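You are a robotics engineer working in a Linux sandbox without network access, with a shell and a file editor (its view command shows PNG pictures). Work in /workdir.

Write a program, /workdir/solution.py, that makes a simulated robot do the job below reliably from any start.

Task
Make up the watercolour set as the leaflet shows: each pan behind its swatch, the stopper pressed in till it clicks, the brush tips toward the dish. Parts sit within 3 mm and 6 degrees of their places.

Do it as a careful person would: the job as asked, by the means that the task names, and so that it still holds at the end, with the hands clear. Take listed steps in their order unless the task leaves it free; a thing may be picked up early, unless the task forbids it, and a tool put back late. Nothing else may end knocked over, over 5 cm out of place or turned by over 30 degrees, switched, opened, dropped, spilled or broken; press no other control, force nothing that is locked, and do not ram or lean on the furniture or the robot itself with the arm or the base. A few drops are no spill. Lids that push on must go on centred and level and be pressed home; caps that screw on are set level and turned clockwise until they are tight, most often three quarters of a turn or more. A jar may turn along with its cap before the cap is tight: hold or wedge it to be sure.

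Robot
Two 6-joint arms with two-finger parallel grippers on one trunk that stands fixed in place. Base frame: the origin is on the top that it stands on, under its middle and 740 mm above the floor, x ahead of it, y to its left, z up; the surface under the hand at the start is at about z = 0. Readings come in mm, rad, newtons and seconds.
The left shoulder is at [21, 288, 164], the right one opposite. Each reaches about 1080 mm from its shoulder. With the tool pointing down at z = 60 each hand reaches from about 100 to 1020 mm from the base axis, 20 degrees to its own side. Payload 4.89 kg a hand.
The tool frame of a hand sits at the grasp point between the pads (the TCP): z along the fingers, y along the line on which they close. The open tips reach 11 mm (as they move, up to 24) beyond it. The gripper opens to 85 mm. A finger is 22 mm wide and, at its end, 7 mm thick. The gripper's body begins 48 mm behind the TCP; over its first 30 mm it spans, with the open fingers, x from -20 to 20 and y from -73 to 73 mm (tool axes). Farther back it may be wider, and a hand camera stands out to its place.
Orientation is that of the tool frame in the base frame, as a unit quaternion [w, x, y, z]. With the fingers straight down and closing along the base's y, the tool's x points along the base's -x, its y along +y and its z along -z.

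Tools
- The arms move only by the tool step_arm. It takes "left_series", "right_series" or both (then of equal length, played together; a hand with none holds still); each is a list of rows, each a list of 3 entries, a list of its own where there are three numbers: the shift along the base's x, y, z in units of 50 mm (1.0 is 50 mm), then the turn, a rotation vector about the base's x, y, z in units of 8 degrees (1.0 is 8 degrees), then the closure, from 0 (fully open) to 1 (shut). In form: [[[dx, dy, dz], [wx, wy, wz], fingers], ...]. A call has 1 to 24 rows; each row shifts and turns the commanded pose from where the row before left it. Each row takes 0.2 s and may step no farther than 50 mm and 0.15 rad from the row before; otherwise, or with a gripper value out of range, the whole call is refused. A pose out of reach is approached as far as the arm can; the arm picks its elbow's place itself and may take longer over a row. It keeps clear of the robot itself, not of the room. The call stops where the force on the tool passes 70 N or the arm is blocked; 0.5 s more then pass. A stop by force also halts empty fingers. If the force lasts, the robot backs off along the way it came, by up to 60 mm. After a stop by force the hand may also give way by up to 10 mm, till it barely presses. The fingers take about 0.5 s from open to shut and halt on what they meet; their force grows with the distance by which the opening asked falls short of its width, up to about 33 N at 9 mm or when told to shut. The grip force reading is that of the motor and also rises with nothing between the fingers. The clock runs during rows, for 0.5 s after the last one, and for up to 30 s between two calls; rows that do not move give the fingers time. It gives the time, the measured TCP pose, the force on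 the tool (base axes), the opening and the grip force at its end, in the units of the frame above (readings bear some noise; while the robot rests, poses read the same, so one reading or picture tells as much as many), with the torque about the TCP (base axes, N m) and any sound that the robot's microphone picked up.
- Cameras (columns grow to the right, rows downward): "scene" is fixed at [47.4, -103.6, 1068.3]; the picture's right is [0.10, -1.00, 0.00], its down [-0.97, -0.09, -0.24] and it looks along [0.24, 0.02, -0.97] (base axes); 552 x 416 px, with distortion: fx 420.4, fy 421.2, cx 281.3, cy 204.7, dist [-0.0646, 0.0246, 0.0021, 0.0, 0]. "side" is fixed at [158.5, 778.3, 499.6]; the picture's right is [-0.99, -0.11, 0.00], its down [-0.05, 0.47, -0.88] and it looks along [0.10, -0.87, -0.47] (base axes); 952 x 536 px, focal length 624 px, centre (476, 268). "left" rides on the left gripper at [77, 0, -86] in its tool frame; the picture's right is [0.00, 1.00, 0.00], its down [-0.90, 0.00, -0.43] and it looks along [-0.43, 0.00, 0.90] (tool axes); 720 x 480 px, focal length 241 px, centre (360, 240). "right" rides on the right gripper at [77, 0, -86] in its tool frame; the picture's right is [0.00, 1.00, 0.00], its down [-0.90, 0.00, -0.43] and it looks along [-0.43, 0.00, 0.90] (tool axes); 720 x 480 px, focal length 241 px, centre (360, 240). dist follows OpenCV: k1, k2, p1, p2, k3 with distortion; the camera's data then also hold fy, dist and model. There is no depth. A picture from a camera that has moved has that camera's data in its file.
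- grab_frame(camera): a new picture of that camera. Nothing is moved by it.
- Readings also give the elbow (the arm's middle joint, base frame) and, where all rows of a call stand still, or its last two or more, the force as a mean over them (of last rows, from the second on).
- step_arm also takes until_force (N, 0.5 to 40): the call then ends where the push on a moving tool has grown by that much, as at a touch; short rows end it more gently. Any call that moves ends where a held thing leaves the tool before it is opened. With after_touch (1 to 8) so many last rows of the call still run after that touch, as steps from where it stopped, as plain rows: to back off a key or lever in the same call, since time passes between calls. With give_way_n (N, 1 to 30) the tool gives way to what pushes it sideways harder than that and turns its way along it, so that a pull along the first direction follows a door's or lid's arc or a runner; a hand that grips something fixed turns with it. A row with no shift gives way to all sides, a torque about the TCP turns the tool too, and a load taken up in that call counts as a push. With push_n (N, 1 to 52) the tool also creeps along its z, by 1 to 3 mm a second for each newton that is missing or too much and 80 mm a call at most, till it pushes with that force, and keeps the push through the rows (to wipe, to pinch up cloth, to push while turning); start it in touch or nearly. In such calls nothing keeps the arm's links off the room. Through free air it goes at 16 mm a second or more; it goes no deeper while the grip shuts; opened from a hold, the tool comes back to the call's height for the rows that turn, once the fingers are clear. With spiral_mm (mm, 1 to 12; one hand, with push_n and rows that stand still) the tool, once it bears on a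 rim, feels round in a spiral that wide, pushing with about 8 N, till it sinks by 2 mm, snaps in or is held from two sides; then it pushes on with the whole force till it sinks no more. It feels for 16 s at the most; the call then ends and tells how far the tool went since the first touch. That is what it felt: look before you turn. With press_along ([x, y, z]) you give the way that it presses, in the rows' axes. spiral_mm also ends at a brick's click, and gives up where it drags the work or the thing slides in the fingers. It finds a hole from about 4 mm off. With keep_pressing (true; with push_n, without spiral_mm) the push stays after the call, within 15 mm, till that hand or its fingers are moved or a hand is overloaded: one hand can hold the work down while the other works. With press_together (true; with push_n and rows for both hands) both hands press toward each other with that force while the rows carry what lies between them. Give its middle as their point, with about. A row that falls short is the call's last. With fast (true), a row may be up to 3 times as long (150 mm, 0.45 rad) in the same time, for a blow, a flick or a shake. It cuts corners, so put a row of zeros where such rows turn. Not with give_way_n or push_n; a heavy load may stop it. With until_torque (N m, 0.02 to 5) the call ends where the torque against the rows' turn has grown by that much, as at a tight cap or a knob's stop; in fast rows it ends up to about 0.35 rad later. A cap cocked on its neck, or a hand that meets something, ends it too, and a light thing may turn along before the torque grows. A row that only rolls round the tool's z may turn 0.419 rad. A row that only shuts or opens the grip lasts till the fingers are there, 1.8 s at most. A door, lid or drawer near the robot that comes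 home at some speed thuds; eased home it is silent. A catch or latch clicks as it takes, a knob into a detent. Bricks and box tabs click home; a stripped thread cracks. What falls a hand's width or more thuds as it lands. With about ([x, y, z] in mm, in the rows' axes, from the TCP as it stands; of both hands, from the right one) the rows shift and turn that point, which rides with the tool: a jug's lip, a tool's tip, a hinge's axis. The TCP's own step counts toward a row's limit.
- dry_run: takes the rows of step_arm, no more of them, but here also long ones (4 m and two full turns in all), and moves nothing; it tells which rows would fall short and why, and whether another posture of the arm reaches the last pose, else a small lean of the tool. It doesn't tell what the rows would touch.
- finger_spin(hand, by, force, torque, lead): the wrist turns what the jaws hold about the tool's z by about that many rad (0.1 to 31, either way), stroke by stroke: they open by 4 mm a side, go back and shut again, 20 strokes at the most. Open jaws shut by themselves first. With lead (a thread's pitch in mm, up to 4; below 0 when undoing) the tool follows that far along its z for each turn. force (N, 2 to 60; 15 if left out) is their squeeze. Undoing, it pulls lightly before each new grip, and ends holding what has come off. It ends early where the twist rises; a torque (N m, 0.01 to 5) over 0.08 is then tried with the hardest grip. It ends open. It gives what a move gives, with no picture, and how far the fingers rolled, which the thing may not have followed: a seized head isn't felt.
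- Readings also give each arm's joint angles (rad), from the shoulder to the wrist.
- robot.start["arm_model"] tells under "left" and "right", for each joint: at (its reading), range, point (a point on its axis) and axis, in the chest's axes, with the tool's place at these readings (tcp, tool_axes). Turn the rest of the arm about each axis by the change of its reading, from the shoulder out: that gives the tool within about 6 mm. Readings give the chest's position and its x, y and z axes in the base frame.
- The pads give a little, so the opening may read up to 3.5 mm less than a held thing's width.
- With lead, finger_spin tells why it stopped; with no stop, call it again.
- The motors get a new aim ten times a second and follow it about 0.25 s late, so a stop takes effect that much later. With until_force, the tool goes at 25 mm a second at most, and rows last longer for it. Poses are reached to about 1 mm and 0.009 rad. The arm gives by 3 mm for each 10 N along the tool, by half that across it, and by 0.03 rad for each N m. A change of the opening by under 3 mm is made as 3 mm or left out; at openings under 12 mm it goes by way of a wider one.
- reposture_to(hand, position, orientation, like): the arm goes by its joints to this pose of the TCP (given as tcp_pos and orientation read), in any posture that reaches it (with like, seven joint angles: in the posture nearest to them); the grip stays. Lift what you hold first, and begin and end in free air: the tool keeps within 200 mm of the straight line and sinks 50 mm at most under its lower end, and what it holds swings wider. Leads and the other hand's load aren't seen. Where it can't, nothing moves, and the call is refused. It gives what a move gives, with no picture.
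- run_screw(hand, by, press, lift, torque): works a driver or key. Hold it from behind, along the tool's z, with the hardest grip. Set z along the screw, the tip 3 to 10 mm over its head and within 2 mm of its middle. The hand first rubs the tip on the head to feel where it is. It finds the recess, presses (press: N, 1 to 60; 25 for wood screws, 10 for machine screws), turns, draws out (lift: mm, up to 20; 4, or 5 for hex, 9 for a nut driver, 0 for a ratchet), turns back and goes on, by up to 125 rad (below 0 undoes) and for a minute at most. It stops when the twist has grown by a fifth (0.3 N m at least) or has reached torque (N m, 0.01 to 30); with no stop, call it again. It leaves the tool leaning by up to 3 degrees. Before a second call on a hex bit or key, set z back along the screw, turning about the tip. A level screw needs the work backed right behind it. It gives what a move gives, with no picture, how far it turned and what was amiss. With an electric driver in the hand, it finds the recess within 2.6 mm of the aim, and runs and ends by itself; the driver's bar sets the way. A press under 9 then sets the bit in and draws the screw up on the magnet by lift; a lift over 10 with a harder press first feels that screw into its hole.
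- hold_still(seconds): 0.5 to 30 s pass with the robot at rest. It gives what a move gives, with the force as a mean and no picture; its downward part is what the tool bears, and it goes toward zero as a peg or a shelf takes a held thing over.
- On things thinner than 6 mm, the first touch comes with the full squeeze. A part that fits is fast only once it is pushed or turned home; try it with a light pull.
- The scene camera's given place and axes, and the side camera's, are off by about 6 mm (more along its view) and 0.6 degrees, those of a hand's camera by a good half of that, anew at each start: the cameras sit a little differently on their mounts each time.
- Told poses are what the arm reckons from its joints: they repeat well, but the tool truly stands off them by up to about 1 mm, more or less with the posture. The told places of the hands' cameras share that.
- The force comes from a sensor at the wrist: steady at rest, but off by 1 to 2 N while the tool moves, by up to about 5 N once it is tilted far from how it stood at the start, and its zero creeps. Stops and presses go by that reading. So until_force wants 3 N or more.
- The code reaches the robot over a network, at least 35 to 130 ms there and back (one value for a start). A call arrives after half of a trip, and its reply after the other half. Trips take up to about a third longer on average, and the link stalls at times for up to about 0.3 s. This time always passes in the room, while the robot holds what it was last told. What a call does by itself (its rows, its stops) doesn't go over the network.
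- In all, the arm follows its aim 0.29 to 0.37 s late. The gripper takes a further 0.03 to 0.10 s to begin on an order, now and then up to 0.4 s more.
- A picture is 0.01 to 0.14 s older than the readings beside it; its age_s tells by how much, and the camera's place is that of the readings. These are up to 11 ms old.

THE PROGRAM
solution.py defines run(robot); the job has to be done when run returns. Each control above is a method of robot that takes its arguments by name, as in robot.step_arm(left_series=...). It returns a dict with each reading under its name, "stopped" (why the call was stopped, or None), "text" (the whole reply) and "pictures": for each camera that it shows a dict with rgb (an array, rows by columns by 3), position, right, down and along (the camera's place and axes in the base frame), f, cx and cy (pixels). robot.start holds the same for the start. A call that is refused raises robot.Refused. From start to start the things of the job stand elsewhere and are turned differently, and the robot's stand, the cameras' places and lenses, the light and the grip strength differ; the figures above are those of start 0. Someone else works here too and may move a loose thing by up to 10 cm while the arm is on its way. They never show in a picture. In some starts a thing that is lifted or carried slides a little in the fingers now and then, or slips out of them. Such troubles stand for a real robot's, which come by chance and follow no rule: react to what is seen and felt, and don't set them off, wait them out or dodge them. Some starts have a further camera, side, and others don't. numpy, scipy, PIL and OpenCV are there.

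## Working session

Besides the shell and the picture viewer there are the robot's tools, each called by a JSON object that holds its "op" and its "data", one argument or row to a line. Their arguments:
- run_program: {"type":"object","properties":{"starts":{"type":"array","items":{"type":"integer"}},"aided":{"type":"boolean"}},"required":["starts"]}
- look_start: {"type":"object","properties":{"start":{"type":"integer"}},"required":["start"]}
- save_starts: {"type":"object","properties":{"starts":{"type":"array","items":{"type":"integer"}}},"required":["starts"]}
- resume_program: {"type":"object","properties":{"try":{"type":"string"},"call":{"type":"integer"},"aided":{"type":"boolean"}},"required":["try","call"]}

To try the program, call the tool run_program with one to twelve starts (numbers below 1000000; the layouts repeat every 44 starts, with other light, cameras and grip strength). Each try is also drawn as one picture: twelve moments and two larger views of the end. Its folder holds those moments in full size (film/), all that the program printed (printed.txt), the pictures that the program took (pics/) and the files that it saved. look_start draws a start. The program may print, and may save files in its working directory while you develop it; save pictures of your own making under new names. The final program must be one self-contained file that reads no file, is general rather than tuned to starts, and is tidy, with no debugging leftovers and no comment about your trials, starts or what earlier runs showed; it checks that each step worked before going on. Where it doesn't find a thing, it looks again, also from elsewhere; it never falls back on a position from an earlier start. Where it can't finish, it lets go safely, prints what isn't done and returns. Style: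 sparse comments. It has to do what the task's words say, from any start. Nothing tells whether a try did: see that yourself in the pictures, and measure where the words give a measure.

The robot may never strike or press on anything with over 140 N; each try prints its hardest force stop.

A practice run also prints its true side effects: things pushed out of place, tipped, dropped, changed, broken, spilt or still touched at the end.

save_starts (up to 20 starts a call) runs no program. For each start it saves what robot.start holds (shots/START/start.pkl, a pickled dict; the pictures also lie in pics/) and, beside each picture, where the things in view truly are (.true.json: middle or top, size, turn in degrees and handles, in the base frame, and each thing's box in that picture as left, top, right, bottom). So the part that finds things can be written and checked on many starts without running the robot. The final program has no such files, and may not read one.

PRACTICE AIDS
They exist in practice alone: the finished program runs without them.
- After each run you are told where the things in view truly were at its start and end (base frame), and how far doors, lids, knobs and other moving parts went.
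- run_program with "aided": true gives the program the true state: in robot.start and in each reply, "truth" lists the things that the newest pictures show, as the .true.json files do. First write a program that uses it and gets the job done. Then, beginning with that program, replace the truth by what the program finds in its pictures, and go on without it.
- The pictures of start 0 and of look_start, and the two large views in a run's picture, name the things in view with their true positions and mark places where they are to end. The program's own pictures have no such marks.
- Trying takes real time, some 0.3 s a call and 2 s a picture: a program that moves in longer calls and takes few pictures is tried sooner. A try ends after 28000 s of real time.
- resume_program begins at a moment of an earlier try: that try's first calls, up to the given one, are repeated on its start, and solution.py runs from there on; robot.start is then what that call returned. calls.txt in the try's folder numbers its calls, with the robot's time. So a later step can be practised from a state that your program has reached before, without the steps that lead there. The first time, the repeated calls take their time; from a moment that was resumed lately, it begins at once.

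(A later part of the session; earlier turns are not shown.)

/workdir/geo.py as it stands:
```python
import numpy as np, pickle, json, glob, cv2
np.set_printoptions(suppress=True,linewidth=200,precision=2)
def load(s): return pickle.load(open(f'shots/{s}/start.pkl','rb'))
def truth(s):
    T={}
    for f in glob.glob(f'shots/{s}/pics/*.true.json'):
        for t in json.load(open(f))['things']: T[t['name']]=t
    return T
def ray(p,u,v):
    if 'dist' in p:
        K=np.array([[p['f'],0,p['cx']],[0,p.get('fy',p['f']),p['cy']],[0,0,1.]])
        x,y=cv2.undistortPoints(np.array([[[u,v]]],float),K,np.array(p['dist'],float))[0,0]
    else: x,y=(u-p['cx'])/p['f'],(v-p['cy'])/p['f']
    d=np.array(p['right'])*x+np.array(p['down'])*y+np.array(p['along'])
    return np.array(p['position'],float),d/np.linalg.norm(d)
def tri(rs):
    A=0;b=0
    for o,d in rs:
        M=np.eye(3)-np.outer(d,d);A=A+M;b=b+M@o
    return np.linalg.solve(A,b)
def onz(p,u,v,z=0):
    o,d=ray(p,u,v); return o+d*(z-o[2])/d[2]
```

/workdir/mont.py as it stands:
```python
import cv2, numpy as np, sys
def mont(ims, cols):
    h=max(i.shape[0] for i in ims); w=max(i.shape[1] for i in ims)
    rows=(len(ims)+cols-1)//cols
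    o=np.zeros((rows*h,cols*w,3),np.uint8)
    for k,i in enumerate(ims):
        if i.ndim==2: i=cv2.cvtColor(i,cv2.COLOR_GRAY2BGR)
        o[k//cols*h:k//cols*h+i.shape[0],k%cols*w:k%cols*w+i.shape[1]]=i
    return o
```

```bash
cd /workdir && cat src/f_room.py src/g_arm.py
```

```text
CRUISE = 46.0
# Room to keep where it can be had: toward the two walls, the leaflet, the mast, the other arm, the shoulder, things.
COMFORT = np.array([14, 14, 6, 22, 28, 33, 0])


def block(pose, size, round_=False):
    """An upright obstacle as x, y, yaw, half sizes, corner radius and top."""
    halves = (0, 0, size[0] / 2) if round_ else (size[0] / 2, size[1] / 2, 0)
    return (*pose.p[:2], pose.yaw, *halves, pose.p[2] + size[2])


def block_gaps(spheres, blocks):
    x, y, yaw, hx, hy, radius, top = np.asarray(blocks, float).T
    dx, dy, c, s = spheres[:, :1] - x, spheres[:, 1:2] - y, np.cos(yaw), np.sin(yaw)
    side = np.hypot(np.maximum(np.abs(c * dx + s * dy) - hx, 0), np.maximum(np.abs(c * dy - s * dx) - hy, 0))
    return np.hypot(np.maximum(side - radius, 0), np.maximum(spheres[:, 2:3] - top, 0)) - spheres[:, 3:]


@dataclass(eq=False)
class Part:
    name: str
    kind: Kind
    place: Pose
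    colour: np.ndarray = None
    pose: Pose = None
    placed: bool = False
    doubted: bool = True

    def block(self):
        solid = self.solid()
        pose = flat(*solid.mean(0)[:2], solid[:, 2].min(), self.pose.yaw)
        return block(pose, np.ptp(pose.inv()(solid), axis=0), not self.kind.period)

    def solid(self):
        return self.pose(self.kind.hull())

    def has_colour(self, view, pose):
        return self.kind is not PAN or colour_gap(mean_colour([view], pose(PAN.paint)), self.colour) < 0.3

    def sits_right(self, pose, tray):
        off = (tray @ self.place).inv() @ pose
        turn = abs(wrap(off.yaw, self.kind.period)) if self.kind.period else 0
        return norm(off.p[:2]) < 1.9 and abs(off.p[2]) < 2.5 and max(turn, off.tilt) < 0.07


class Room:
    """What is known of the table and the things on it."""

    def __init__(self):
        self.far, self.right = FAR_WALL, RIGHT_WALL
        self.tray = self.leaflet = None
        self.stand, self.tray_doubted = [], False
        colours = 'yellow orange red pink purple blue teal green beige brown grey black'.split()
        self.parts = [Part(f'{c} pan', PAN, flat(*xy, FLOOR)) for c, xy in zip(colours, WELLS)]
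        self.parts += [Part('pot', POT, flat(*POT_RECESS, FLOOR)), Part('dish', DISH, flat(*DISH_RECESS, FLOOR)),
                       Part('stopper', STOPPER, flat(*POT_RECESS, FLOOR + POT.size[2] - PLUG))]
        self.parts += [Part(f'{n} rest', REST, flat(*xy, FLOOR)) for n, xy in zip(('left', 'right'), SLOTS)]
        self.parts += [Part(f'{n} brush', BRUSH, flat(*xy, NOTCH_FLOOR)) for n, xy in zip(('back', 'front'), NOTCHES)]

    def set_tray(self, tray):
        self.tray = flat(*tray.p[:2], 0, tray.yaw)
        for part in self.parts:
            if part.placed:
                part.pose = self.tray @ part.place

    def supports(self, part):
        return [p for p in self.parts if type(p.kind) is part.kind.needs]

    def blocks(self, but=()):
        blocks = [block(flat(0, 0), (4000, 4000, 0))] + self.stand
        if self.tray is not None:
            blocks.append(block(self.tray, TRAY_SIZE))
        return np.array(blocks + [p.block() for p in self.parts if p.pose is not None and p not in but])

    def on_tray(self, point, margin=0):
        return (np.abs(self.tray.inv()(point)[:2]) < np.array(TRAY_SIZE[:2]) / 2 + margin).all()

    def could_lie(self, kind, pose, others):
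        """Whether a pose is neither sunk into the table, the tray or other parts, nor up in the air."""
        spheres = carry(pose, kind.spheres())
        low = (spheres[:, 2] - spheres[:, 3]).min()
        if any((block_gaps(spheres, [part.block()]) < -2.9).mean() > 0.2 for part in others):
            return False
        if self.on_tray(pose.p, -10):
            return low > FLOOR - 4
        return low > -3 and (low < 3 or kind is BRUSH or block_gaps(spheres, self.blocks()).min() < 3)

    def free_spots(self, part, count):
        """Places on the bare table where a part can wait with room all round it, the best first."""
        spots = corners(range(140, 500, 20), range(-400, 401, 20), (0,))
        spheres = np.c_[spots, np.full(len(spots), max(part.kind.size) / 2)]
        clear = np.minimum(block_gaps(spheres, self.blocks([part])[1:]).min(1), self.leaflet_gaps(spheres) - 50)
        bases = cdist(spots[:, :2], [(21, 288), (21, -288), (0, 0)]) - (290, 290, 170)
        score = np.minimum(clear, 45) + 0.3 * np.minimum(bases.min(1), 0) - 0.02 * norm(spots - self.tray.p)
        chosen = []
        for i in np.argsort(-score):
            if clear[i] > 18 and len(chosen) < count and all(norm(spots[i] - p.p) > 70 for p in chosen):
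                chosen.append(Pose(spots[i], self.tray.R))
        return chosen

    def add_stand(self, brush):
        self.stand += [block(brush.at_height(0) @ flat(x, 0), size)
                       for x, size in ((-20, (98, 46, 8)), (-53, (13, 46, 26)), (9, (13, 46, 26)))]

    def leaflet_gaps(self, spheres):
        """Before the leaflet is found, all the table's far part counts as leaflet."""
        leaflet, width = (flat(385, 0), 2000) if self.leaflet is None else (self.leaflet, LEAFLET_WIDTH)
        x, y, z = leaflet.inv()(spheres[:, :3]).T
        face = np.maximum((z - 6) * math.cos(LEAFLET_SLOPE) - x * math.sin(LEAFLET_SLOPE), -x)
        outside = np.maximum([face, np.abs(y) - width / 2, z - LEAFLET_HEIGHT], 0)
        return np.hypot(np.maximum(outside[0], outside[2]), outside[1]) - spheres[:, 3]


class Space:
    """The free room of one arm, with the other arm standing still."""

    def __init__(self, room, arm, others, opening, but=(), load=None):
        self.room, self.arm, self.others, self.blocks = room, arm, others, room.blocks(but)
        self.hand = hand_spheres(opening) if load is None else np.r_[hand_spheres(opening), load]

    def spare(self, q, pose, things=8.0):
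        """The room to spare, beyond a margin, toward each sort of obstacle."""
        links, hand = self.arm.chain.links(q), carry(pose, self.hand)
        moving, tip = np.r_[links[5:], hand], np.r_[links[Chain.WRIST], hand]
        x, y, _, r = moving.T
        return np.array([(y - r).min() - self.room.right - 8, self.room.far - (x + r).max() - 8,
                         self.room.leaflet_gaps(tip).min() - things - 2, gap(moving, MAST) - 4, gap(moving, self.others) - 12,
                         gap(tip, links[Chain.SHOULDER]) - 12, block_gaps(tip, self.blocks).min() - things])

    def fits(self, pose, things=8.0):
        q = self.arm.chain.inverse(pose)
        return -99.0 if q is None else self.spare(q, pose, things).min()

    def leg(self, a, b, least):
        """Poses from a to b, each a pair of joint angles and pose, by even joint motion at an even height."""
        (qa, pa), (qb, pb) = a, b
        n = max(1, math.ceil(max(norm(pb.p - pa.p) / 22, np.abs(qb - qa).max() / 0.07)))
        straight = norm(pb.p - pa.p) < 130 and norm(rotvec(pb.R @ pa.R.T)) < 0.02
        poses = [None] * n
        for i in sorted(range(n), key=lambda i: (i + 1) % 5):
            t = (i + 1) / n
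            q, p = qa + t * (qb - qa), pa.p + t * (pb.p - pa.p)
            poses[i] = Pose(p, pb.R) if straight or t == 1 else self.arm.chain.forward(q)[0].at_height(p[2])
            if (self.spare(q, poses[i]) < least).any():
                return None
        return poses[(n - 1) % 2::2]

    def shaft(self, end, floor, least):
        """The stops straight above an end of a route, from the cruising height up to where the way is barred."""
        pose, stops = end[1], []
        first = max(pose.p[2], floor)
        for z in [*np.arange(pose.p[2] + 20, first, 20), *(first + np.r_[0, 12, 30, 55, 85:400:45])]:
            q = self.arm.chain.inverse(pose.at_height(z)) if z > pose.p[2] else end[0]
            if q is None or (self.spare(q, pose.at_height(z)) < least).any():
                break
            if z >= first:
                stops.append((q, pose.at_height(z)))
        return stops

    def crossings(self, pairs, floor):
        """The stops of ways between two shafts: first the direct ones, lowest first, then some with a detour."""
        chain, rng = self.arm.chain, np.random.default_rng(0)
        yield from sorted(pairs, key=lambda pair: np.sort([stop[1].p[2] for stop in pair]) @ (1, 2))
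        for k in range(120 if pairs else 0):
            a, b = pairs[rng.integers(len(pairs))]
            q = (a[0] + b[0]) / 2
            middle = chain.forward(q)[0].shifted((100 + k) * rng.uniform(-1, 1, 3))
            detour = chain.inverse(middle.at_height(max(floor, middle.p[2])))
            if detour is not None:
                detour[5] = q[5]
                yield a, (detour, chain.forward(detour)[0]), b

    def routes(self, start, goal, q=None, each=3):
        """Lists of legs that lead from start to goal: up as far as needed, across, and down."""
        chain = self.arm.chain
        ends = [(chain.inverse(start) if q is None else q, start), (chain.inverse(goal), goal)]
        if ends[0][0] is None or self.fits(goal, 0) < -1:
            return
        floor = CRUISE + max((self.hand[:, 3] - self.hand[:, :3] @ pose.R[2]).max() for _, pose in ends)
        for wanted in (COMFORT, 0):
            least, found = np.minimum(np.minimum(self.spare(*ends[0]), self.spare(*ends[1])) - 2, wanted), 0
            pairs = list(itertools.product(*[self.shaft(end, floor, least) for end in ends]))
            for stops in self.crossings(pairs, floor):
                legs = [self.leg(a, b, np.r_[least[:-1], 0]) for a, b in zip(stops, stops[1:])]
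                if None not in legs:
                    rise = [[stops[0][1]]] if stops[0][1].p[2] > start.p[2] + 0.1 else []
                    yield rise + legs + ([[goal]] if stops[-1][1].p[2] > goal.p[2] + 0.1 else [])
                    found += 1
                    if found == each:
                        break
FULL_OPENING = 85.2


class Trouble(Exception):
    """A step did not come out as planned."""


class Lost(Trouble):
    """A thing was sought everywhere and not found."""


class Arm:
    """One arm: its readings, the pose that it was last told, and its camera."""

    def __init__(self, robot, hand):
        start = robot.start
        self.robot, self.hand, self.side = robot, hand, 1 if hand == 'left' else -1
        self.chain = Chain(start['arm_model'][hand], start['chest position'], start['chest axes'])
        self.mount, self.gain, self.parked, self.clicked = np.zeros(6), None, None, False
        self.read(start)
        self.aim, self.asked = self.pose, min(self.opening, FULL_OPENING)
        self.parks = [self.chain.point[0] * (1, 1, 0) + (r * math.cos(a), -self.side * r * math.sin(a), z)
                      for a, r, z in ((0.32, 390, 430), (1.66, 385, 620), (-0.8, 400, 430))]
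        self.parks = [Pose(p, pointing_down(-self.side * a)) for p, a in zip(self.parks, (0, 1.3, -1.1))]

    def read(self, reply):
        w, x, y, z = reply[self.hand + '_orientation']
        self.pose = Pose(reply[self.hand + '_tcp_pos'], Rotation.from_quat([x, y, z, w]).as_matrix())
        self.q = np.array(reply[self.hand + '_joint angles'])[self.chain.keep]
        self.opening, self.clock = reply[self.hand + '_opening'], reply['t']
        self.clicked |= any(word in str(reply.get('heard')) for word in ('snap', 'click'))

    def body(self, pose=None):
        q = self.q if pose is None else self.chain.inverse(pose)
        return np.r_[self.chain.links(q), carry(pose or self.pose, hand_spheres(FULL_OPENING))]

    def row(self, shift, turn):
        return [(shift / 50).tolist(), (np.degrees(turn) / 8).tolist(), float(np.clip(1 - self.asked / FULL_OPENING, 0, 1))]

    def rows(self, poses, step, hold):
        rows = []
        for a, b in zip((self.aim, *poses), poses):
            shift, turn = b.p - a.p, rotvec(b.R @ a.R.T)
            n = max(1, math.ceil(max(norm(shift) / step, norm(turn) / 0.148)))
            rows += [self.row(shift / n, turn / n)] * n
        return rows + [self.row(np.zeros(3), np.zeros(3))] * hold

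    def can_follow(self, legs):
        """Asks the robot whether the arm would get through these legs without falling short."""
        every = next(k for k in itertools.count(1) if sum(math.ceil(len(leg) / k) for leg in legs) <= 24)
        poses = [self.aim] + [pose for leg in legs for pose in leg[(len(leg) - 1) % every::every]]
        rows = [self.row(b.p - a.p, rotvec(b.R @ a.R.T)) for a, b in zip(poses, poses[1:])]
        try:
            reply = self.robot.dry_run(**{self.hand + '_series': rows})
        except self.robot.Refused:
            return False
        dbg(*(['dry', reply['text'][:110]] if 'short' in reply['text'] else []))
        return not any('fall short' in key for key in reply)

    def move(self, *poses, opening=None, step=49, hold=0, **options):
        """Runs through the poses and returns why it stopped, if it did."""
        self.asked = self.asked if opening is None else opening
        self.parked = None
        rows = self.rows(poses, step, hold)
        for i in range(0, len(rows), 24):
            try:
                reply = self.robot.step_arm(**{self.hand + '_series': rows[i:i + 24]}, **options)
            except self.robot.Refused as refusal:
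                raise Trouble(f'a move was refused: {refusal}') from refusal
            self.read(reply)
            why = reply['stopped'] or next((key for key in reply if 'out of reach' in key), None)
            if why:
                self.aim = self.pose
                return why
        if poses:
            self.aim = poses[-1].shifted(0.3 * (self.pose.p - poses[-1].p))
        return None

    def reach(self, *poses, **options):
        """A move that has to arrive."""
        stopped = self.move(*poses, **options)
        if stopped:
            raise Trouble(stopped)

    def settle(self, pose, within, tries=3):
        """Goes to a pose close by and takes out what the joints leave over."""
        self.reach(pose, step=15)
        for _ in range(tries - 1):
            miss = pose.p - self.pose.p
            if norm(miss * (1, 1, 0.4)) < within:
                break
            self.reach(Pose(self.aim.p + 0.6 * miss, pose.R))

    def picture(self, links, leaflet):
        picture = self.robot.grab_frame(camera=self.hand)['pictures'][self.hand]
        view = View(picture, self.hand, self.mount, self.opening, links, self.gain, leaflet)
        self.gain = view.gain
        return view


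def camera_pose(at, yaw, lean):
    """The tool pose that puts the hand's camera at a point."""
    R = pointing_down(yaw, lean)
    return Pose(at - R @ CAMERA_AT, R)


def heading(tool):
    return math.atan2(-tool.R[0, 1], tool.R[1, 1])


def backed_off(tool, distance):
    return tool.shifted(-distance * tool.R[:, 2])
```

```bash
cd /workdir && cat src/h_eyes.py
```

```text
# Camera places for the left hand, as x, y, z, yaw and lean in degrees; the right hand's are mirrored.
SURVEY = [(290, 300, 310, 0, -25), (290, 290, 300, 0, 5), (290, 60, 300, 0, 5), (250, 20, 300, 0, -25),
          (300, -70, 230, 60, -8), (300, 70, 230, -80, -8)]
TABLE = (-40, -620, 680, 560)


def window_round(point, reach):
    return point[0] - reach, point[1] - reach, point[0] + reach, point[1] + reach


def in_window(pose, window):
    return ((pose.p[:2] > window[:2]) & (pose.p[:2] < window[2:])).all()


def nearest_views(views, point, count=4):
    point = np.asarray(point, float)
    return sorted((v for v in views if v.sees(point[None])[0]), key=lambda v: norm(v.C - point))[:count]


class Body:
    """Both arms in the room: moving about and looking."""

    def __init__(self, robot):
        self.arms = [Arm(robot, hand) for hand in HANDS]
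        self.active, self.room = self.arms[0], Room()

    def other(self, arm):
        return self.arms[arm is self.arms[0]]

    def travel(self, arm, goal, opening=None, but=(), load=None, step=49):
        widest = arm.opening if opening is None else max(opening, arm.opening)
        space = Space(self.room, arm, self.other(arm).body(), widest, but, load)
        legs = next(filter(arm.can_follow, space.routes(arm.pose, goal, arm.q)), None)
        if legs is None:
            raise Trouble(f'there is no free way for the {arm.hand} hand')
        for i, leg in enumerate(legs):
            arm.reach(*leg, step=step, opening=opening if i or len(legs) == 1 else None, hold=i == len(legs) - 1)

    def park(self, arm, park=0):
        if arm.parked != park:
            try:
                self.travel(arm, arm.parks[park])
            except Trouble:
                other = self.other(arm)
                self.travel(other, other.parks[0])
                other.parked = 0
                self.travel(arm, arm.parks[park])
            arm.parked = park

    def use(self, arm, park=0):
        self.park(self.other(arm), park)
        self.active = arm

    def usable_parks(self, arm):
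        """The places where the other arm can wait, its present one first, each with the room it takes."""
        other = self.other(arm)
        space = Space(self.room, other, arm.body()[:5], FULL_OPENING)
        order = sorted(range(len(other.parks)), key=lambda k: k != other.parked)
        return [(k, other.body(other.parks[k])) for k in order if space.fits(other.parks[k]) > 0]

    def look(self, arm):
        links = np.r_[arm.chain.links(arm.q)[:Chain.WRIST.start], self.other(arm).body(), MAST]
        return arm.picture(links, self.room.leaflet)

    def look_round(self):
        views = []
        for arm in (self.active, self.other(self.active)):
            self.use(arm)
            for x, y, z, yaw, lean in SURVEY:
                pose = camera_pose((x, y * arm.side, z), math.radians(yaw * arm.side), math.radians(lean))
                try:
                    self.travel(arm, pose, FULL_OPENING)
                    views.append(self.look(arm))
                except Trouble as trouble:
                    print(f'One view left out: {trouble}')
        return views

    def look_at(self, point, distance, earlier=()):
        """A picture of a point from where it is in plain sight, and not from the side of the earlier views."""
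        options = []
        for arm in self.arms:
            park, others = self.usable_parks(arm)[0]
            space = Space(self.room, arm, others, FULL_OPENING)
            for yaw, lean in itertools.product(np.arange(12) * PI / 6, np.radians([-22, -5, 12])):
                sight = rz(yaw) @ [math.sin(CAMERA_TILT + lean), 0, -math.cos(CAMERA_TILT + lean)]
                pose = camera_pose(point - distance * sight, yaw, lean)
                q = arm.chain.inverse(pose)
                if q is None or (space.spare(q, pose) < COMFORT / 2).any():
                    continue
                line = np.c_[point - np.linspace(25, distance, 12)[:, None] * sight, np.full(12, 15)]
                if min(gap(line, np.r_[others, MAST, arm.chain.links(q)[:Chain.WRIST.start]]),
                       self.room.leaflet_gaps(line).min() + 10) < 0:
                    continue
                alike = max((unit(point - v.C) @ sight for v in earlier), default=0)
                cost = np.abs(q - arm.q).max() + 2 * (arm is not self.active) + 12 * max(alike - 0.8, 0) + lean
                options.append((cost, arm, park, pose))
        for _, arm, park, pose in sorted(options, key=lambda o: o[0])[:6]:
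            try:
                self.use(arm, park)
                self.travel(arm, pose, FULL_OPENING)
                return [self.look(arm)]
            except Trouble:
                continue
        return []

    def locate_tray(self):
        """Looks round for the tray. Gives the views, and the cameras' true mounts as these show them."""
        views = []
        for _ in range(2):
            views += self.look_round()
            tray = find_tray(views)
            if tray is not None:
                tray, mounts = calibrate(views, tray, {arm.hand: arm.mount for arm in self.arms})
                self.room.set_tray(tray)
                self.room.tray_doubted = False
                return views, mounts
        raise Lost('the tray was not found')

    def survey(self):
        """Finds the tray, the cameras' true mounts, the leaflet, the walls and the parts."""
        room = self.room
        views, mounts = self.locate_tray()
        for arm in self.arms:
            arm.mount = mounts[arm.hand]
        room.leaflet = find_leaflet(views)
        for view in views:
            view.leaflet = room.leaflet
            view.set_mount(view.mount)
        room.far, room.right = find_bounds(views)
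        for part, colour in zip(room.parts, swatch_colours(views, room.tray)):
            part.colour = colour
        self.take_stock(views, TABLE, laid_out=True)
        for part in room.parts:
            if part.kind is BRUSH and part.pose is not None and part.pose.p[2] > 0:
                room.add_stand(part.pose)

    def see_tray(self, view, near, solids=()):
        """The tray as this very picture shows it, round a point and apart from what stands in front."""
        room = self.room
        view = view.without([p.solid() for p in room.parts if p.placed] + list(solids))
        edges = tray_edges()
        edges = edges[norm(room.tray(edges[:, :3]) - near) < 170]
        for reaches in ((4, 2, 2), (10, 6, 3, 2), (20, 12, 6, 3, 2)):
            fit = fit_pose([view], lambda v, p: edges, room.tray, (3, 3, 1, 0.004, 0.004, 0.02), reaches,
                           pivot=room.tray.inv()(near))
            if fit.support > 0.7:
                break
        dbg('  tray', fit.support, fit.count, fit.pose.p - room.tray.p, np.degrees(fit.pose.yaw - room.tray.yaw))
        if fit.support < 0.62:
            room.tray_doubted = True
            raise Trouble('the tray is not where it was')
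        room.set_tray(fit.pose)
        return fit.pose

    def guesses(self, kind, views, window, laid_out):
        """Rough poses for loose things of one kind. As first laid out, they stand on the table or the brush stand."""
        room = self.room
        levels = [0.0, STAND_FLOOR] if kind is BRUSH else [0.0]
        poses = [] if laid_out else [room.tray @ p.place for p in room.parts if p.kind is kind and not p.placed]
        for z in levels if laid_out else (0.0, 9.0, TRAY_TOP, 28.0):
            for pose in kind.spot(views, window, z, 30 if kind is PAN else 8):
                on_leaflet = room.leaflet is not None and room.leaflet_gaps(np.r_[pose.p[:2], 0, 0][None])[0] < 3
                if not on_leaflet and not (room.on_tray(pose.p) and (laid_out or z == 0)):
                    poses.append(pose)
        return [pose for pose in poses if in_window(pose, window)]

    def sightings(self, kind, views, window, laid_out, known):
        """Things of one kind other than the known ones, each as its quality, pose and colour."""
        found, distinct = [], []
        for pose in self.guesses(kind, views, window, laid_out):
            near = nearest_views(views, pose(kind.seen_at * UP))
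            colour = mean_colour(near, pose(kind.paint))
            fits = [(kind.fit(near, pose, colour), 0.1 * (pose.p[2] in (9.0, 28.0)))]
            if not laid_out and len(near) > 1:
                fits.append((kind.fit(near, pose, colour, ANYHOW, (5, 4, 3, 2)), 0.08))
            found += [(fit.support - doubt, fit.pose, colour) for fit, doubt in fits
                      if fit.support - doubt > 0.45 and fit.count > 20 and self.room.could_lie(kind, fit.pose, known)]
        for sighting in sorted(found, key=lambda s: -s[0]):
            if all(norm(sighting[1].p[:2] - s[1].p[:2]) > 14 for s in distinct):
                distinct.append(sighting)
        return distinct

    def take_stock(self, views, window, laid_out=False):
        """Brings the places of the loose parts in a window up to date."""
        for kind in KINDS:
            alike = [p for p in self.room.parts if p.kind is kind]
            wanted = [p for p in alike if not p.placed and (p.doubted or in_window(p.pose, window))]
            if not wanted:
                continue
            found = self.sightings(kind, views, window, laid_out, [p for p in alike if p not in wanted])
            cost = np.full((len(wanted), len(found) + len(wanted)), 1.0)
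            for (i, part), (j, (quality, pose, colour)) in itertools.product(enumerate(wanted), enumerate(found)):
                cost[i, j] = 0.5 * (1 - quality) + (3 * colour_gap(colour, part.colour) if kind is PAN else 0)
                if part.pose is not None:
                    cost[i, j] += 0.05 * min(norm(pose.p - part.pose.p) / 50, 1) - 0.1
            for i, j in zip(*linear_sum_assignment(cost)):
                part = wanted[i]
                if j < len(found):
                    part.pose, part.doubted = found[j][1], False
                    dbg('stock', part.name, part.pose.p, np.degrees(part.pose.yaw), np.degrees(part.pose.tilt), found[j][0], cost[i, j])
                elif not part.doubted:
                    part.doubted = len(nearest_views(views, part.pose(kind.size[2] * UP))) > 1

    def search(self, part):
        """Looks for a part round the place where it was last, then all over the table."""
        if part.pose is not None:
            point, views = np.r_[part.pose.p[:2], 10], []
            for distance in (220, 220, 290):
                views += self.look_at(point, distance, views)
                if len(views) > 1:
                    self.take_stock(views, window_round(point, 150))
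                    if not part.doubted:
                        return
        views = self.look_round()
        self.take_stock(views, TABLE)
        for x, y in itertools.product((70, 200, 540), (-420, -250, -100, 100, 250, 400)):
            if not part.doubted:
                return
            point = np.array([x, y, 10.0])
            more = self.look_at(point, 240)
            views += more
            if more:
                self.take_stock(nearest_views(views, point, 3), window_round(point, 130))
        if part.doubted:
            raise Lost(f'the {part.name} was not found')
```

```bash
cd /workdir && sed -n 1,330p src/i_job.py
```

```text
# Ways to grip, in the order in which they are tried: the tool's leans, and whether the fingers stay high.
STYLES = [(np.radians(leans), high) for leans, high in (([0, -12, 12], 0), ([-24, 22], 0), ([0, -12], 1), ([-36], 0),
                                                        ([-48], 0))]
LOOK_FROM, HOVER = 42.0, 16.0
TRIES, TIME_ALLOWED = 7, 2700


@dataclass
class Grasp:
    part: Part
    arm: Arm
    park: int
    turn: float
    lean: float
    opening: float
    held: Pose
    goal: Pose = None
    bias: Pose = None

    @property
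    def key(self):
        return self.arm.hand, round(math.degrees(self.turn)), round(math.degrees(self.lean))

    @property
    def width(self):
        return self.part.kind.width(self.turn)

    @property
    def holds(self):
        return abs(self.arm.opening + 0.7 - self.width) < 3.3

    def load(self):
        """Spheres round the held part, with room for it to slide down and for long ends to droop."""
        kind = self.part.kind
        spheres = kind.spheres()
        spheres[:, 2] -= 4 + 0.3 * np.maximum(np.abs(spheres[:, 0] - kind.grip[0]) - 40, 0)
        return carry(self.held, spheres)


class Odds:
    """Where a hole may truly be, about the place that the pictures give for it."""
    OFFSETS = corners(np.linspace(-2, 2, 17), np.linspace(-2, 2, 17), (0,))
    ENTERS = cdist(OFFSETS, OFFSETS, 'chebyshev') < 0.55

    def __init__(self):
        self.odds = (1 + (norm(self.OFFSETS) / 0.6) ** 2) ** -2

    def missed(self, at):
        self.odds[np.abs(self.OFFSETS - at)[:, :2].max(1) < 0.6] *= 0.25

    def best(self):
        return self.OFFSETS[(self.ENTERS @ self.odds).argmax()]


def lifted(tool):
    return backed_off(tool, 24).shifted(3 * UP)


def ways_round(kind, goal):
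    turns = {0: np.arange(12) * PI / 6, PI: (0, PI), 2 * PI: (0,)}[kind.period]
    return [goal @ flat(0, 0, 0, turn) for turn in turns]


class Planner(Body):
    """Chooses the hand and the grip for a part."""

    def grips(self, part, style, banned):
        """The ways to grip a part where it lies, best first."""
        kind, options = part.kind, []
        leans, high = style
        for arm in self.arms:
            parks, spaces = self.usable_parks(arm), {}
            for turn, lean in itertools.product(kind.turns, leans):
                hold = kind.hold(turn, lean, high * kind.rise)
                tool = part.pose @ hold
                stops = [(arm.chain.inverse(p), p) for p in (tool, backed_off(tool, LOOK_FROM))]
                if any(q is None for q, _ in stops):
                    continue
                for (park, others), slack in itertools.product(parks, (13, 7)):
                    opening = kind.width(turn) + slack
                    if (park, opening) not in spaces:
                        spaces[park, opening] = Space(self.room, arm, others, opening, [part])
                    spare = np.min([spaces[park, opening].spare(q, p, 1) for q, p in stops], 0)
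                    grasp = Grasp(part, arm, park, turn, lean, opening, hold.inv())
                    if spare.min() > 0 and grasp.key not in banned:
                        cost = (0.4 * (arm is not self.active) + 0.5 * (park != parks[0][0]) + (park > 0)
                                + 0.15 * (13 - slack) - 0.2 * min(spare[-1], 5) + 0.06 * max(COMFORT - spare)
                                + 3 * abs(lean) + 0.3 * abs(stops[0][0][5]) + norm(tool.p - arm.chain.point[0]) / 500
                                + (kind.period and abs(math.sin(turn - kind.turns[0]))))
                        options.append((cost, grasp, others))
                        break
        return [option[1:] for option in sorted(options, key=lambda o: o[0])]

    def deliveries(self, grasp, others, goals, start):
        """The poses at the goals to which a grip can bring its part, each with the way there from start."""
        room, arm, part, hold = self.room, grasp.arm, grasp.part, grasp.held.inv()
        space = Space(room, arm, others, grasp.width + 6, [part] + room.supports(part))
        loaded = Space(room, arm, others, grasp.width, [part], grasp.load())
        roll = arm.chain.inverse(start)
        for goal in goals if roll is not None else ():
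            options = []
            for pose in ways_round(part.kind, goal):
                tool = pose @ hold
                q = arm.chain.inverse(tool)
                spare = np.full(1, -1) if q is None else space.spare(q, tool, 0.2)
                if spare.min() > 0:
                    off = max(norm(tool(CAMERA_AT)[:2] - room.tray((-25, 20, 0))[:2]), 60)
                    options.append((0.2 * abs(q[5] - roll[5]) + off / 60 + 0.06 * max(COMFORT - spare), pose))
            for _, pose in sorted(options, key=lambda o: o[0])[:2]:
                for legs in itertools.islice(loaded.routes(start, (pose @ hold).shifted(HOVER * UP)), 1):
                    yield pose, legs + [[pose @ hold]]

    def plan(self, part, goals, banned):
        """A grip that also lets the part be carried to one of the goals and be let go there."""
        for style in STYLES:
            tried = Counter()
            for grasp, others in self.grips(part, style, banned):
                arm, tool = grasp.arm, part.pose @ grasp.held.inv()
                tried[arm, grasp.lean] += 1
                if tried[arm, grasp.lean] > 4:
                    continue
                for grasp.goal, carry_legs in self.deliveries(grasp, others, goals, lifted(tool)):
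                    self.use(arm, grasp.park)
                    space = Space(self.room, arm, others, grasp.opening)
                    for legs in itertools.islice(space.routes(arm.pose, backed_off(tool, LOOK_FROM), arm.q), 1):
                        if arm.can_follow(legs + [[tool], [lifted(tool)]] + carry_legs):
                            return grasp
        return None


class Job(Planner):
    """Picks each part up and sets it into its place."""
    holding = None

    def look_before_grip(self, part, view):
        """The part's exact pose, provided that it still lies where it was seen."""
        kind, was = part.kind, part.pose
        fit = kind.fit([view], was, part.colour, reaches=(6, 3, 2))
        rivals = [kind.fit([view], pose, part.colour)
                  for pose in kind.spot([view], window_round(was.p, max(kind.size) + 20), was.p[2], 2)]
        dbg('pre', part.name, fit.support, fit.count, fit.pose.p - was.p)
        if (fit.support < 0.55 or not part.has_colour(view, fit.pose) or norm(fit.pose.p - was.p) > 5
                or any(r.support > fit.support and 4 < norm(r.pose.p - fit.pose.p) < 18 for r in rivals)):
            raise Trouble(f'the {part.name} is not where it was')
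        return fit.pose if kind.period else Pose(fit.pose.p, was.R)

    def take(self, grasp):
        arm, part, hold = grasp.arm, grasp.part, grasp.held.inv()
        self.travel(arm, backed_off(part.pose @ hold, LOOK_FROM), grasp.opening)
        view = self.look(arm)
        part.pose = self.look_before_grip(part, view)
        tool = (part.pose @ hold).shifted(arm.pose.p - view.tool.p)
        arm.reach(backed_off(tool, 24), step=25)
        if arm.move(tool, step=5, until_force=6):
            dbg('met', arm.pose.p - tool.p)
            raise Trouble(f'the fingers met something at the {part.name}')
        arm.settle(tool, 0.8, 2)
        arm.move(opening=0, hold=3)
        dbg('grip', arm.opening, arm.force, 'at', arm.pose.p - tool.p)
        if not grasp.holds:
            raise Trouble(f'the fingers missed the {part.name}')
        view = self.look(arm)
        fit = part.kind.fit([view], part.pose, part.colour, ON_TABLE if part.pose.tilt < 0.01 else ANYHOW / 4)
        if fit.support < 0.5:
            raise Trouble(f'the {part.name} does not sit well in the fingers')
        part.pose = fit.pose
        grasp.held, grasp.bias = view.tool.inv() @ fit.pose, flat(0, 0)
        grasp.bias = self.in_hand(view, grasp).pose.inv() @ fit.pose
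        dbg('held', fit.support, grasp.held.p, 'bias', grasp.bias.p, np.degrees(rotvec(grasp.bias.R)))

    @staticmethod
    def in_hand(view, grasp):
        """The held part in a picture. It can slide down between the pads, and swing about the line between them."""
        kind, colour = grasp.part.kind, grasp.part.colour
        start, axes = view.tool @ grasp.held @ grasp.bias.inv(), rz(heading(view.tool))
        leeway = (0.03, 0.3, 4, 0.003, 0.03, 0.01 if kind.period else 1e-4)
        best, pivot = None, start(kind.grip)
        for swing, slide in itertools.product((0, 0.15, -0.15), (0, 4, 8, 12)):
            turn = rot(swing * axes[:, 1])
            guess = Pose(pivot + turn @ (start.p - pivot) - slide * UP, turn @ start.R)
            fit = kind.fit([view], guess, colour, leeway, (5, 3, 2), axes)
            if best is None or fit.support > best.support + 0.06:
                best = fit
            if best.support > 0.8:
                break
        best.pose = best.pose @ grasp.bias
        return best

    @staticmethod
    def check_held(grasp):
        if not grasp.holds:
            raise Trouble(f'the {grasp.part.name} slipped out of the fingers')

    def lift(self, grasp):
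        tool, self.holding = grasp.arm.aim, grasp
        grasp.arm.reach(tool.shifted(3 * UP), lifted(tool), step=12)
        self.check_held(grasp)

    def carry_over(self, grasp):
        hover = (grasp.goal @ grasp.held.inv()).shifted(HOVER * UP)
        self.travel(grasp.arm, hover, None, [grasp.part], grasp.load(), 36)
        self.check_held(grasp)

    def put(self, grasp, place):
        """Sets the held part into its place, given in the tray's frame."""
        arm, part, kind, odds = grasp.arm, grasp.part, grasp.part.kind, Odds()
        for attempt in range(12):
            view = self.look(arm)
            fit = self.in_hand(view, grasp)
            if fit.support < 0.45:
                raise Trouble(f'the {part.name} has turned in the fingers')
            goal = self.see_tray(view, self.room.tray(place.p), [fit.pose(kind.hull())]) @ place
            goal = goal @ flat(0, 0, 0, 0 if kind.period else (goal.inv() @ fit.pose).yaw)
            dbg('  hand', fit.support, 'slid', (grasp.held.inv() @ view.tool.inv() @ fit.pose).p, np.degrees(rotvec((grasp.held.inv() @ view.tool.inv() @ fit.pose).R)), 'rel', (goal.inv() @ fit.pose).p, np.degrees(rotvec((goal.inv() @ fit.pose).R)))
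            if attempt:
                odds.missed(goal.inv()(fit.pose.p))
            seat = goal @ Pose(odds.best()) @ fit.pose.inv() @ arm.pose
            above = seat.shifted((kind.entry + 2) * UP)
            if attempt:
                arm.reach(arm.aim.at_height(above.p[2]))
            arm.settle(above, 0.35)
            arm.move(arm.aim.shifted(-(kind.entry + 4.5) * UP), step=2, until_force=7)
            dbg('  down', attempt, 'aim', odds.best()[:2], 'end', (arm.pose.p - seat.p) @ goal.R, arm.force @ goal.R, arm.moment @ goal.R)
            self.check_held(grasp)
            if arm.pose.p[2] - seat.p[2] < kind.entry - 3.2:
                part.pose = self.room.tray @ place
                return
        raise Trouble(f'the {part.name} does not go into its place')

    def let_go(self, grasp):
        arm, self.holding = grasp.arm, None
        arm.move(opening=grasp.width + 6, hold=3)
        arm.reach(backed_off(arm.aim, 14), backed_off(arm.aim, LOOK_FROM), step=14, hold=1)

    def set_down(self, grasp):
        """Lowers the held part until it stands on what is below it."""
        arm = grasp.arm
        arm.move(arm.aim.shifted(-((arm.pose @ grasp.held).p[2] + 3) * UP), step=4, until_force=7)
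        self.check_held(grasp)
        pose = arm.pose @ grasp.held
        grasp.part.pose = flat(*pose.p[:2], 0, pose.yaw)
        self.let_go(grasp)

    def put_aside(self, grasp):
        arm = grasp.arm
        arm.move(arm.pose.shifted(12 * UP), step=6)
        spots = self.room.free_spots(grasp.part, 6)
        for grasp.goal, _ in self.deliveries(grasp, self.other(arm).body(), spots, arm.pose):
            with suppress(Trouble):
                self.carry_over(grasp)
                break
            self.check_held(grasp)
        self.set_down(grasp)

    def free_hand(self):
        """After a trouble: sets down what is still held, and draws the open hand back."""
        arm, grasp = self.active, self.holding
        if grasp is not None:
            with suppress(Trouble):
                self.check_held(grasp)
                self.put_aside(grasp)
            if self.holding is not None:
                grasp.part.pose, self.holding = flat(*arm.pose.p[:2]), None
        with suppress(Trouble):
            if arm.asked == 0:
                arm.move(opening=min(FULL_OPENING, arm.opening + 8), hold=3)
            if arm.pose.p[2] < 70:
                arm.move(backed_off(arm.pose, 30), step=15)

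    def press_home(self, part):
        """Presses on the stopper's top with shut fingers until it clicks."""
        arm, top = self.active, part.pose((part.kind.size[2] + tip_reach(0)) * UP)
        space = Space(self.room, arm, self.other(arm).body(), 0)
        tools = [Pose(top, pointing_down(heading(arm.pose) + turn)) for turn in (0, 1, -1, 2, -2, 3)]
        tool = next((t for t in tools if space.fits(t.shifted(3 * UP), 0) > 0), None)
        if tool is None:
            raise Trouble('the stopper cannot be pressed from here')
        self.travel(arm, tool.shifted(16 * UP), 0)
        arm.move(hold=2)
        for force in (24, 38):
            arm.settle(tool.shifted(6 * UP), 0.6, 2)
            arm.move(tool.shifted(-18 * UP), step=1.5, until_force=force)
            dbg('press', arm.pose.p - tool.p, arm.force, arm.clicked)
            if arm.clicked:
                break
        arm.reach(tool.shifted(8 * UP), tool.shifted(30 * UP), step=12)
        arm.move(opening=50, hold=3)
        if not any(a.clicked for a in self.arms):
            raise Trouble('the stopper did not click')

    def seen_in_place(self, part, view, tray):
        guess = (tray @ part.place).shifted((part.kind is STOPPER and not part.placed) * 1.4 * UP)
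        fit = part.kind.fit([view], guess, part.colour)
        dbg('seated', part.name, fit.support, fit.count, (guess.inv() @ fit.pose).p, np.degrees((guess.inv() @ fit.pose).yaw))
        return fit.support > 0.5 and fit.count > 15 and part.sits_right(fit.pose, tray) and part.has_colour(view, fit.pose)

    def fetch(self, part, banned):
        """Brings a part to its place, or first to a spot where it can be gripped as its place needs."""
        grasp = self.plan(part, [self.room.tray @ part.place], banned)
        direct = grasp is not None
        grasp = grasp or self.plan(part, self.room.free_spots(part, 3), banned)
        if grasp is None:
            banned.clear()
            raise Trouble(f'there is no way to grip the {part.name}')
        dbg('plan', part.name, grasp.key, grasp.park, grasp.opening, grasp.arm.clock, direct)
        place = self.room.tray.inv() @ grasp.goal
        banned.add(grasp.key)
        self.take(grasp)
        self.lift(grasp)
        banned.clear()
        self.carry_over(grasp)
        if not direct:
            self.set_down(grasp)
            return
        self.put(grasp, place)
        self.let_go(grasp)
        view = self.look(grasp.arm)
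        if not self.seen_in_place(part, view, self.see_tray(view, part.pose.p, [part.solid()])):
            raise Trouble(f'the {part.name} does not sit in its place')
        part.pose = self.room.tray @ part.place

    @property
    def late(self):
        return max(arm.clock for arm in self.arms) > TIME_ALLOWED

    def attend(self, part):
        """Keeps at one part until it is in its place or the tries are spent."""
        room, banned = self.room, set()
        for _ in range(TRIES):
            try:
```

```bash
cd /workdir && sed -n '331,$p' src/i_job.py
```

```text
                if room.tray_doubted:
                    self.locate_tray()
                if part.doubted:
                    was = part.pose
                    self.search(part)
                    if was is not None and norm(part.pose.p - was.p) > 8:
                        banned.clear()
                if not part.sits_right(part.pose, room.tray):
                    self.fetch(part, banned)
                if part.sits_right(part.pose, room.tray):
                    if part.kind is STOPPER:
                        self.press_home(part)
                    part.placed = True
                    return
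            except Trouble as trouble:
                print(f'{part.name}: {trouble}')
                self.free_hand()
                part.doubted = True
                if isinstance(trouble, Lost) or self.late:
                    return

    def inspect(self):
        """Looks the tray over. A part that another one rests on is vouched for by that one."""
        room, views, seen = self.room, [], set()
        for _ in range(3):
            for view in self.look_at(room.tray((0, 0, TRAY_TOP)), 210, views):
                views.append(view)
                tray = self.see_tray(view, room.tray.p)
                for part in reversed(room.parts):
                    if part.placed and part not in seen and self.seen_in_place(part, view, tray):
                        seen |= {part, *room.supports(part)}
            if all(part in seen for part in room.parts if part.placed):
                return
        for part in room.parts:
            if part.placed and part not in seen:
                print(f'The {part.name} is not seen in its place')
                part.placed, part.doubted = False, True

    def make_up(self):
        room = self.room
        self.survey()
        for _ in range(3):
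            for part in room.parts:
                if not part.placed and all(p.placed for p in room.supports(part)) and not self.late:
                    self.attend(part)
            try:
                if room.tray_doubted:
                    self.locate_tray()
                self.inspect()
            except Trouble as trouble:
                print(f'Looking the set over: {trouble}')
                continue
            if all(part.placed for part in room.parts):
                return

    def withdraw(self):
        self.free_hand()
        for arm in (self.active, self.other(self.active)):
            with suppress(Trouble):
                self.park(arm)


def run(robot):
    job = Job(robot)
    try:
        job.make_up()
    except Trouble as trouble:
        print(f'Stopped: {trouble}')
    job.withdraw()
    missing = [part.name for part in job.room.parts if not part.placed]
    print(f'Not done: {", ".join(missing)}.' if missing else 'The set is made up.')
```

```bash
cd /workdir && cat rp.py dev.py st.py && ls && ls runs 2>/dev/null | tail -20
```

```text
from dev import *
import re
def picks(pattern):
    """(run, snapshot, name, key, pre, held, [hover], seated)"""
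    out=[]
    for d in sorted(glob.glob('runs/'+pattern)):
        cur=None
        for l in open(d+'/printed.txt'):
            v=re.findall(r'\[v(\d+)\]',l); s=re.findall(r'\[s(\d+)\]',l)
            t=re.sub(r'\[[vs]\d+\] ','',l).strip()
            if v: lastv=int(v[-1])
            if s: lasts=int(s[-1])
            if m:=re.match(r'plan (.*?) (\(.*?\)) ',t):
                cur=dict(run=d[5:],snap=lasts,name=m[1],key=eval(m[2]),pre=None,held=None,hover=[],seated=None,ends=[]); out.append(cur)
            elif cur is None: continue
            elif t.startswith('pre '): cur['pre']=lastv
            elif t.startswith('held '): cur['held']=lastv
            elif t.startswith('hand '): cur['hover'].append(lastv)
            elif t.startswith('seated '): cur['seated']=lastv
            elif m:=re.match(r'down .*? end \[(.*?)\]',t): cur['ends'].append(np.array(m[1].split(),float))
    return out
def part_of(c):
    J=RS(c['run'],c['snap']); return J,[p for p in J.room.parts if p.name==c['name']][0]
def show(v,kind,pose,colour,r=45,N=400,reach=2):
    e=kind.edges(v,pose,colour); m=match_edges(v,e,pose,reach); miss=m.linearise(pose)[0]
    P=pose([0,0,kind.size[2]/2]); c=v.project(P); rr=r*v.f[0]/v.local(P)[2]; S=N/(2*rr); im=crop(v,P,r,N)
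    T=lambda uv:tuple(((uv-c+rr)*S).round().astype(int))
    for p,s in zip(pose(e[:,:3]),v.sees(pose(e[:,:3]))): cv2.circle(im,T(v.project(p)),1,(255,0,0) if s else (0,0,255),-1)
    for uv,k in zip(m.pixels,miss): cv2.circle(im,T(uv),1,(0,255,0) if abs(k)<0.9 else (255,255,0),-1)
    return im
def sheet(ims,n=4,f='v/a.png'):
    ims=list(ims)
    while len(ims)%n: ims.append(ims[0]*0)
    save(f,np.vstack([np.hstack(ims[i:i+n]) for i in range(0,len(ims),n)]))
def lab(im,s): cv2.putText(im,s,(5,18),0,0.55,(255,255,0),2); return im
import glob,pickle,sys,time
for f in sorted(glob.glob('/workdir/src/*.py')): exec(compile(open(f).read(),f,'exec'))
import geo
from mont import mont
np.set_printoptions(suppress=True,linewidth=200,precision=2)
def L(f): return pickle.load(open(f,'rb'))
def save(f,im): cv2.imwrite(f,np.clip(im,0,255).astype(np.uint8)[...,::-1] if im.ndim==3 else np.clip(im,0,255).astype(np.uint8))
RUNS={0:'runs/005_start0'}; RUNS.update({s:f'runs/006_start{s}' for s in (1,5,9,11,14,15,19,20,25,30)})
def survey_views(s):
    d=geo.load(s); ch={h:Chain(d['arm_model'][h],d['chest position'],d['chest axes']) for h in HANDS}; V=[]; gain={}
    q={h:ch[h].inverse(Pose([380,400 if h=='left' else -380,330],pointing_down())) for h in HANDS}; park=dict(q)
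    for k in range(12):
        h=HANDS[k//6]; p=L(f'{RUNS[s]}/s{k}.pkl'); v=View(p,h,np.zeros(6),85,MAST,gain.get(h)); gain[h]=v.gain
        qq=dict(park); qq[h]=q[h]=ch[h].inverse(v.tool); v.links=np.r_[ch['left'].links(qq['left']),ch['right'].links(qq['right']),MAST]; V.append(v)
    return V
def cal_views(s):
    V=survey_views(s); p,yaw,m=L('cal.pkl')[s]
    for v in V: v.set_mount(m[v.hand])
    return V,flat(p[0],p[1],0,yaw),m
def img_of(T): return np.clip(T.rgb*120,0,255).astype(np.uint8)[::-1].copy()
def dbg(*a): print(*[round(float(x),2) if isinstance(x,(float,np.floating)) else x for x in a])
def RV(run,k):
    p,h,m,o,l,g,lf=L(glob.glob(f'runs/{run}/v{k:03d}.pkl')[0]); p['rgb']=cv2.imdecode(p['rgb'],1)
    return View(p,h,m,o,l.astype(float),g,None if lf is None else Pose(*lf))
def vis(v): return (255*np.clip(v.img/2.1,0,1)**0.8).astype(np.uint8)
def RS(run,k):
    d=L(glob.glob(f'runs/{run}/s{k:03d}.pkl')[0]); P=lambda t:None if t is None else Pose(*t)
    class R: start=d['start']
    J=Job(R); r=J.room; r.tray,r.leaflet,r.far,r.right,r.stand=P(d['tray']),P(d['leaflet']),d['far'],d['right'],d['stand']
    for p,(a,b,c) in zip(r.parts,d['parts']): p.pose,p.placed,p.colour,p.doubted=P(a),b,c,a is None
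    for a,(q,pose,o,pk,m,g) in zip(J.arms,d['arms']): a.q,a.pose,a.aim,a.opening,a.parked,a.mount,a.gain=q,P(pose),P(pose),o,pk,m,g
    J.active=J.arms[d['active']]
    return J
def crop(v,P,r_mm,N=400,pts=None):
    c=v.project(np.array(P,float)); r=r_mm*v.f[0]/v.local(np.array(P,float))[2]
    x0,y0=c[0]-r,c[1]-r; S=N/(2*r)
    M=np.array([[S,0,-S*x0],[0,S,-S*y0]])
    im=cv2.warpAffine(vis(v),M,(N,N),flags=cv2.INTER_CUBIC)
    if pts is not None:
        for p in v.project(pts): cv2.circle(im,tuple((M@np.r_[p,1]).round().astype(int)),1,(255,0,0),-1)
    return im
import re,sys,glob,numpy as np
np.set_printoptions(suppress=True,linewidth=200,precision=2)
A=lambda s:np.array(s.split(),float)
for d in sorted(sum([glob.glob(f'runs/{r}_start*') for r in sys.argv[1:]],[]),key=lambda d:(d[:8],int(d.split('start')[1]))):
    out=[]; name=''; nd=n1=0
    for l in open(d+'/printed.txt'):
        v=re.findall(r'\[(v\d+)\]',l); 
        if v: lastv=v[-1]
        l=re.sub(r'\[[vs]\d+\] ','',l).strip()
        if m:=re.match(r'plan (.*?) \((.*?)\) (\d)',l): name=m[1]; key=m[2].replace("'","").replace(' ','')+'p'+m[3]
        elif m:=re.match(r'pre .*? ([\d.]+) \d+ \[(.*?)\]',l):
            if np.abs(A(m[2])).max()>2.2 or float(m[1])<0.7: out.append(f'{lastv} {name} pre {m[1]} {A(m[2])[:2].round(1)}')
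        elif m:=re.match(r'held ([\d.]+)',l):
            if float(m[1])<0.6: out.append(f'{lastv} {name} held {m[1]}')
        elif m:=re.match(r'hand ([\d.]+) slid \[(.*?)\] \[(.*?)\]',l):
            if np.abs(A(m[2])).max()>1.2 or np.abs(A(m[3])).max()>3.5 or float(m[1])<0.58: out.append(f'{lastv} {name} hand {m[1]} slid {A(m[2]).round(1)} {A(m[3]).round()}')
        elif m:=re.match(r'tray ([\d.]+) \d+ \[(.*?)\]',l):
            if np.abs(A(m[2])).max()>2.2 or float(m[1])<0.8: out.append(f'{lastv} {name} tray {m[1]} {A(m[2]).round(1)}')
        elif m:=re.match(r'down (\d)',l):
            nd+=m[1]=='0'; n1+=m[1]=='1'
            if int(m[1])>=3: out.append(f'{lastv} {name} down {m[1]}')
        elif m:=re.match(r'seated .*? ([\d.]+) \d+ \[(.*?)\] (.*)',l):
            if np.abs(A(m[2])).max()>1.5 or float(m[1])<0.6: out.append(f'{lastv} {name} seated {m[1]} {A(m[2]).round(1)} {m[3]}')
        elif l.startswith('STOP'):
            if 'as much as was asked' not in l: out.append(f'{lastv} {l[:150]}')
        elif l.startswith('SOUND'):
            if 'snap' not in l or name!='stopper': out.append(f'{lastv} {name} {l}')
        elif l and not re.match(r'stock|at |grip |end$|press|dry|final|zres',l): out.append(f'{lastv} ({key if name else ""}) {l[:130]}')
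    print('==',d[5:],f'retries {n1}/{nd}'); 
    for o in out[:int(__import__("os").environ.get("N",25))]: print('   ',o)
ba0.pkl
build.py
cal.pkl
dev.py
dryS.pkl
ed.py
exp1.py
exp2.py
exp3.py
exp3b.py
explib.py
geo.py
mont.py
off.py
old_view.py
pics
rp.py
runs
shots
show.py
solution.py
src
src_014
st.py
start0
t1.py
t2.py
t3.py
t4.py
t5.py
t6.py
t7.py
t8.py
t9.py
t_ba.py
t_col.py
t_dim.py
t_leaf.py
t_mask.py
t_mast.py
tr.sh
u1.py
u10.py
u11.py
u12.py
u13.py
u14.py
u15.py
u2.py
u3.py
u4.py
u5.py
u6.py
u7.py
u8.py
u9.py
v
x1.py
x2.py
x3.py
x4.py
x5.py
xdbg.py
011_start9
012_start0
012_start5
013_start0
014_start1
014_start14
014_start2
014_start3
014_start4
014_start6
014_start7
014_start8
015_start1
015_start10
015_start12
015_start16
015_start18
015_start3
015_start6
015_start8
```

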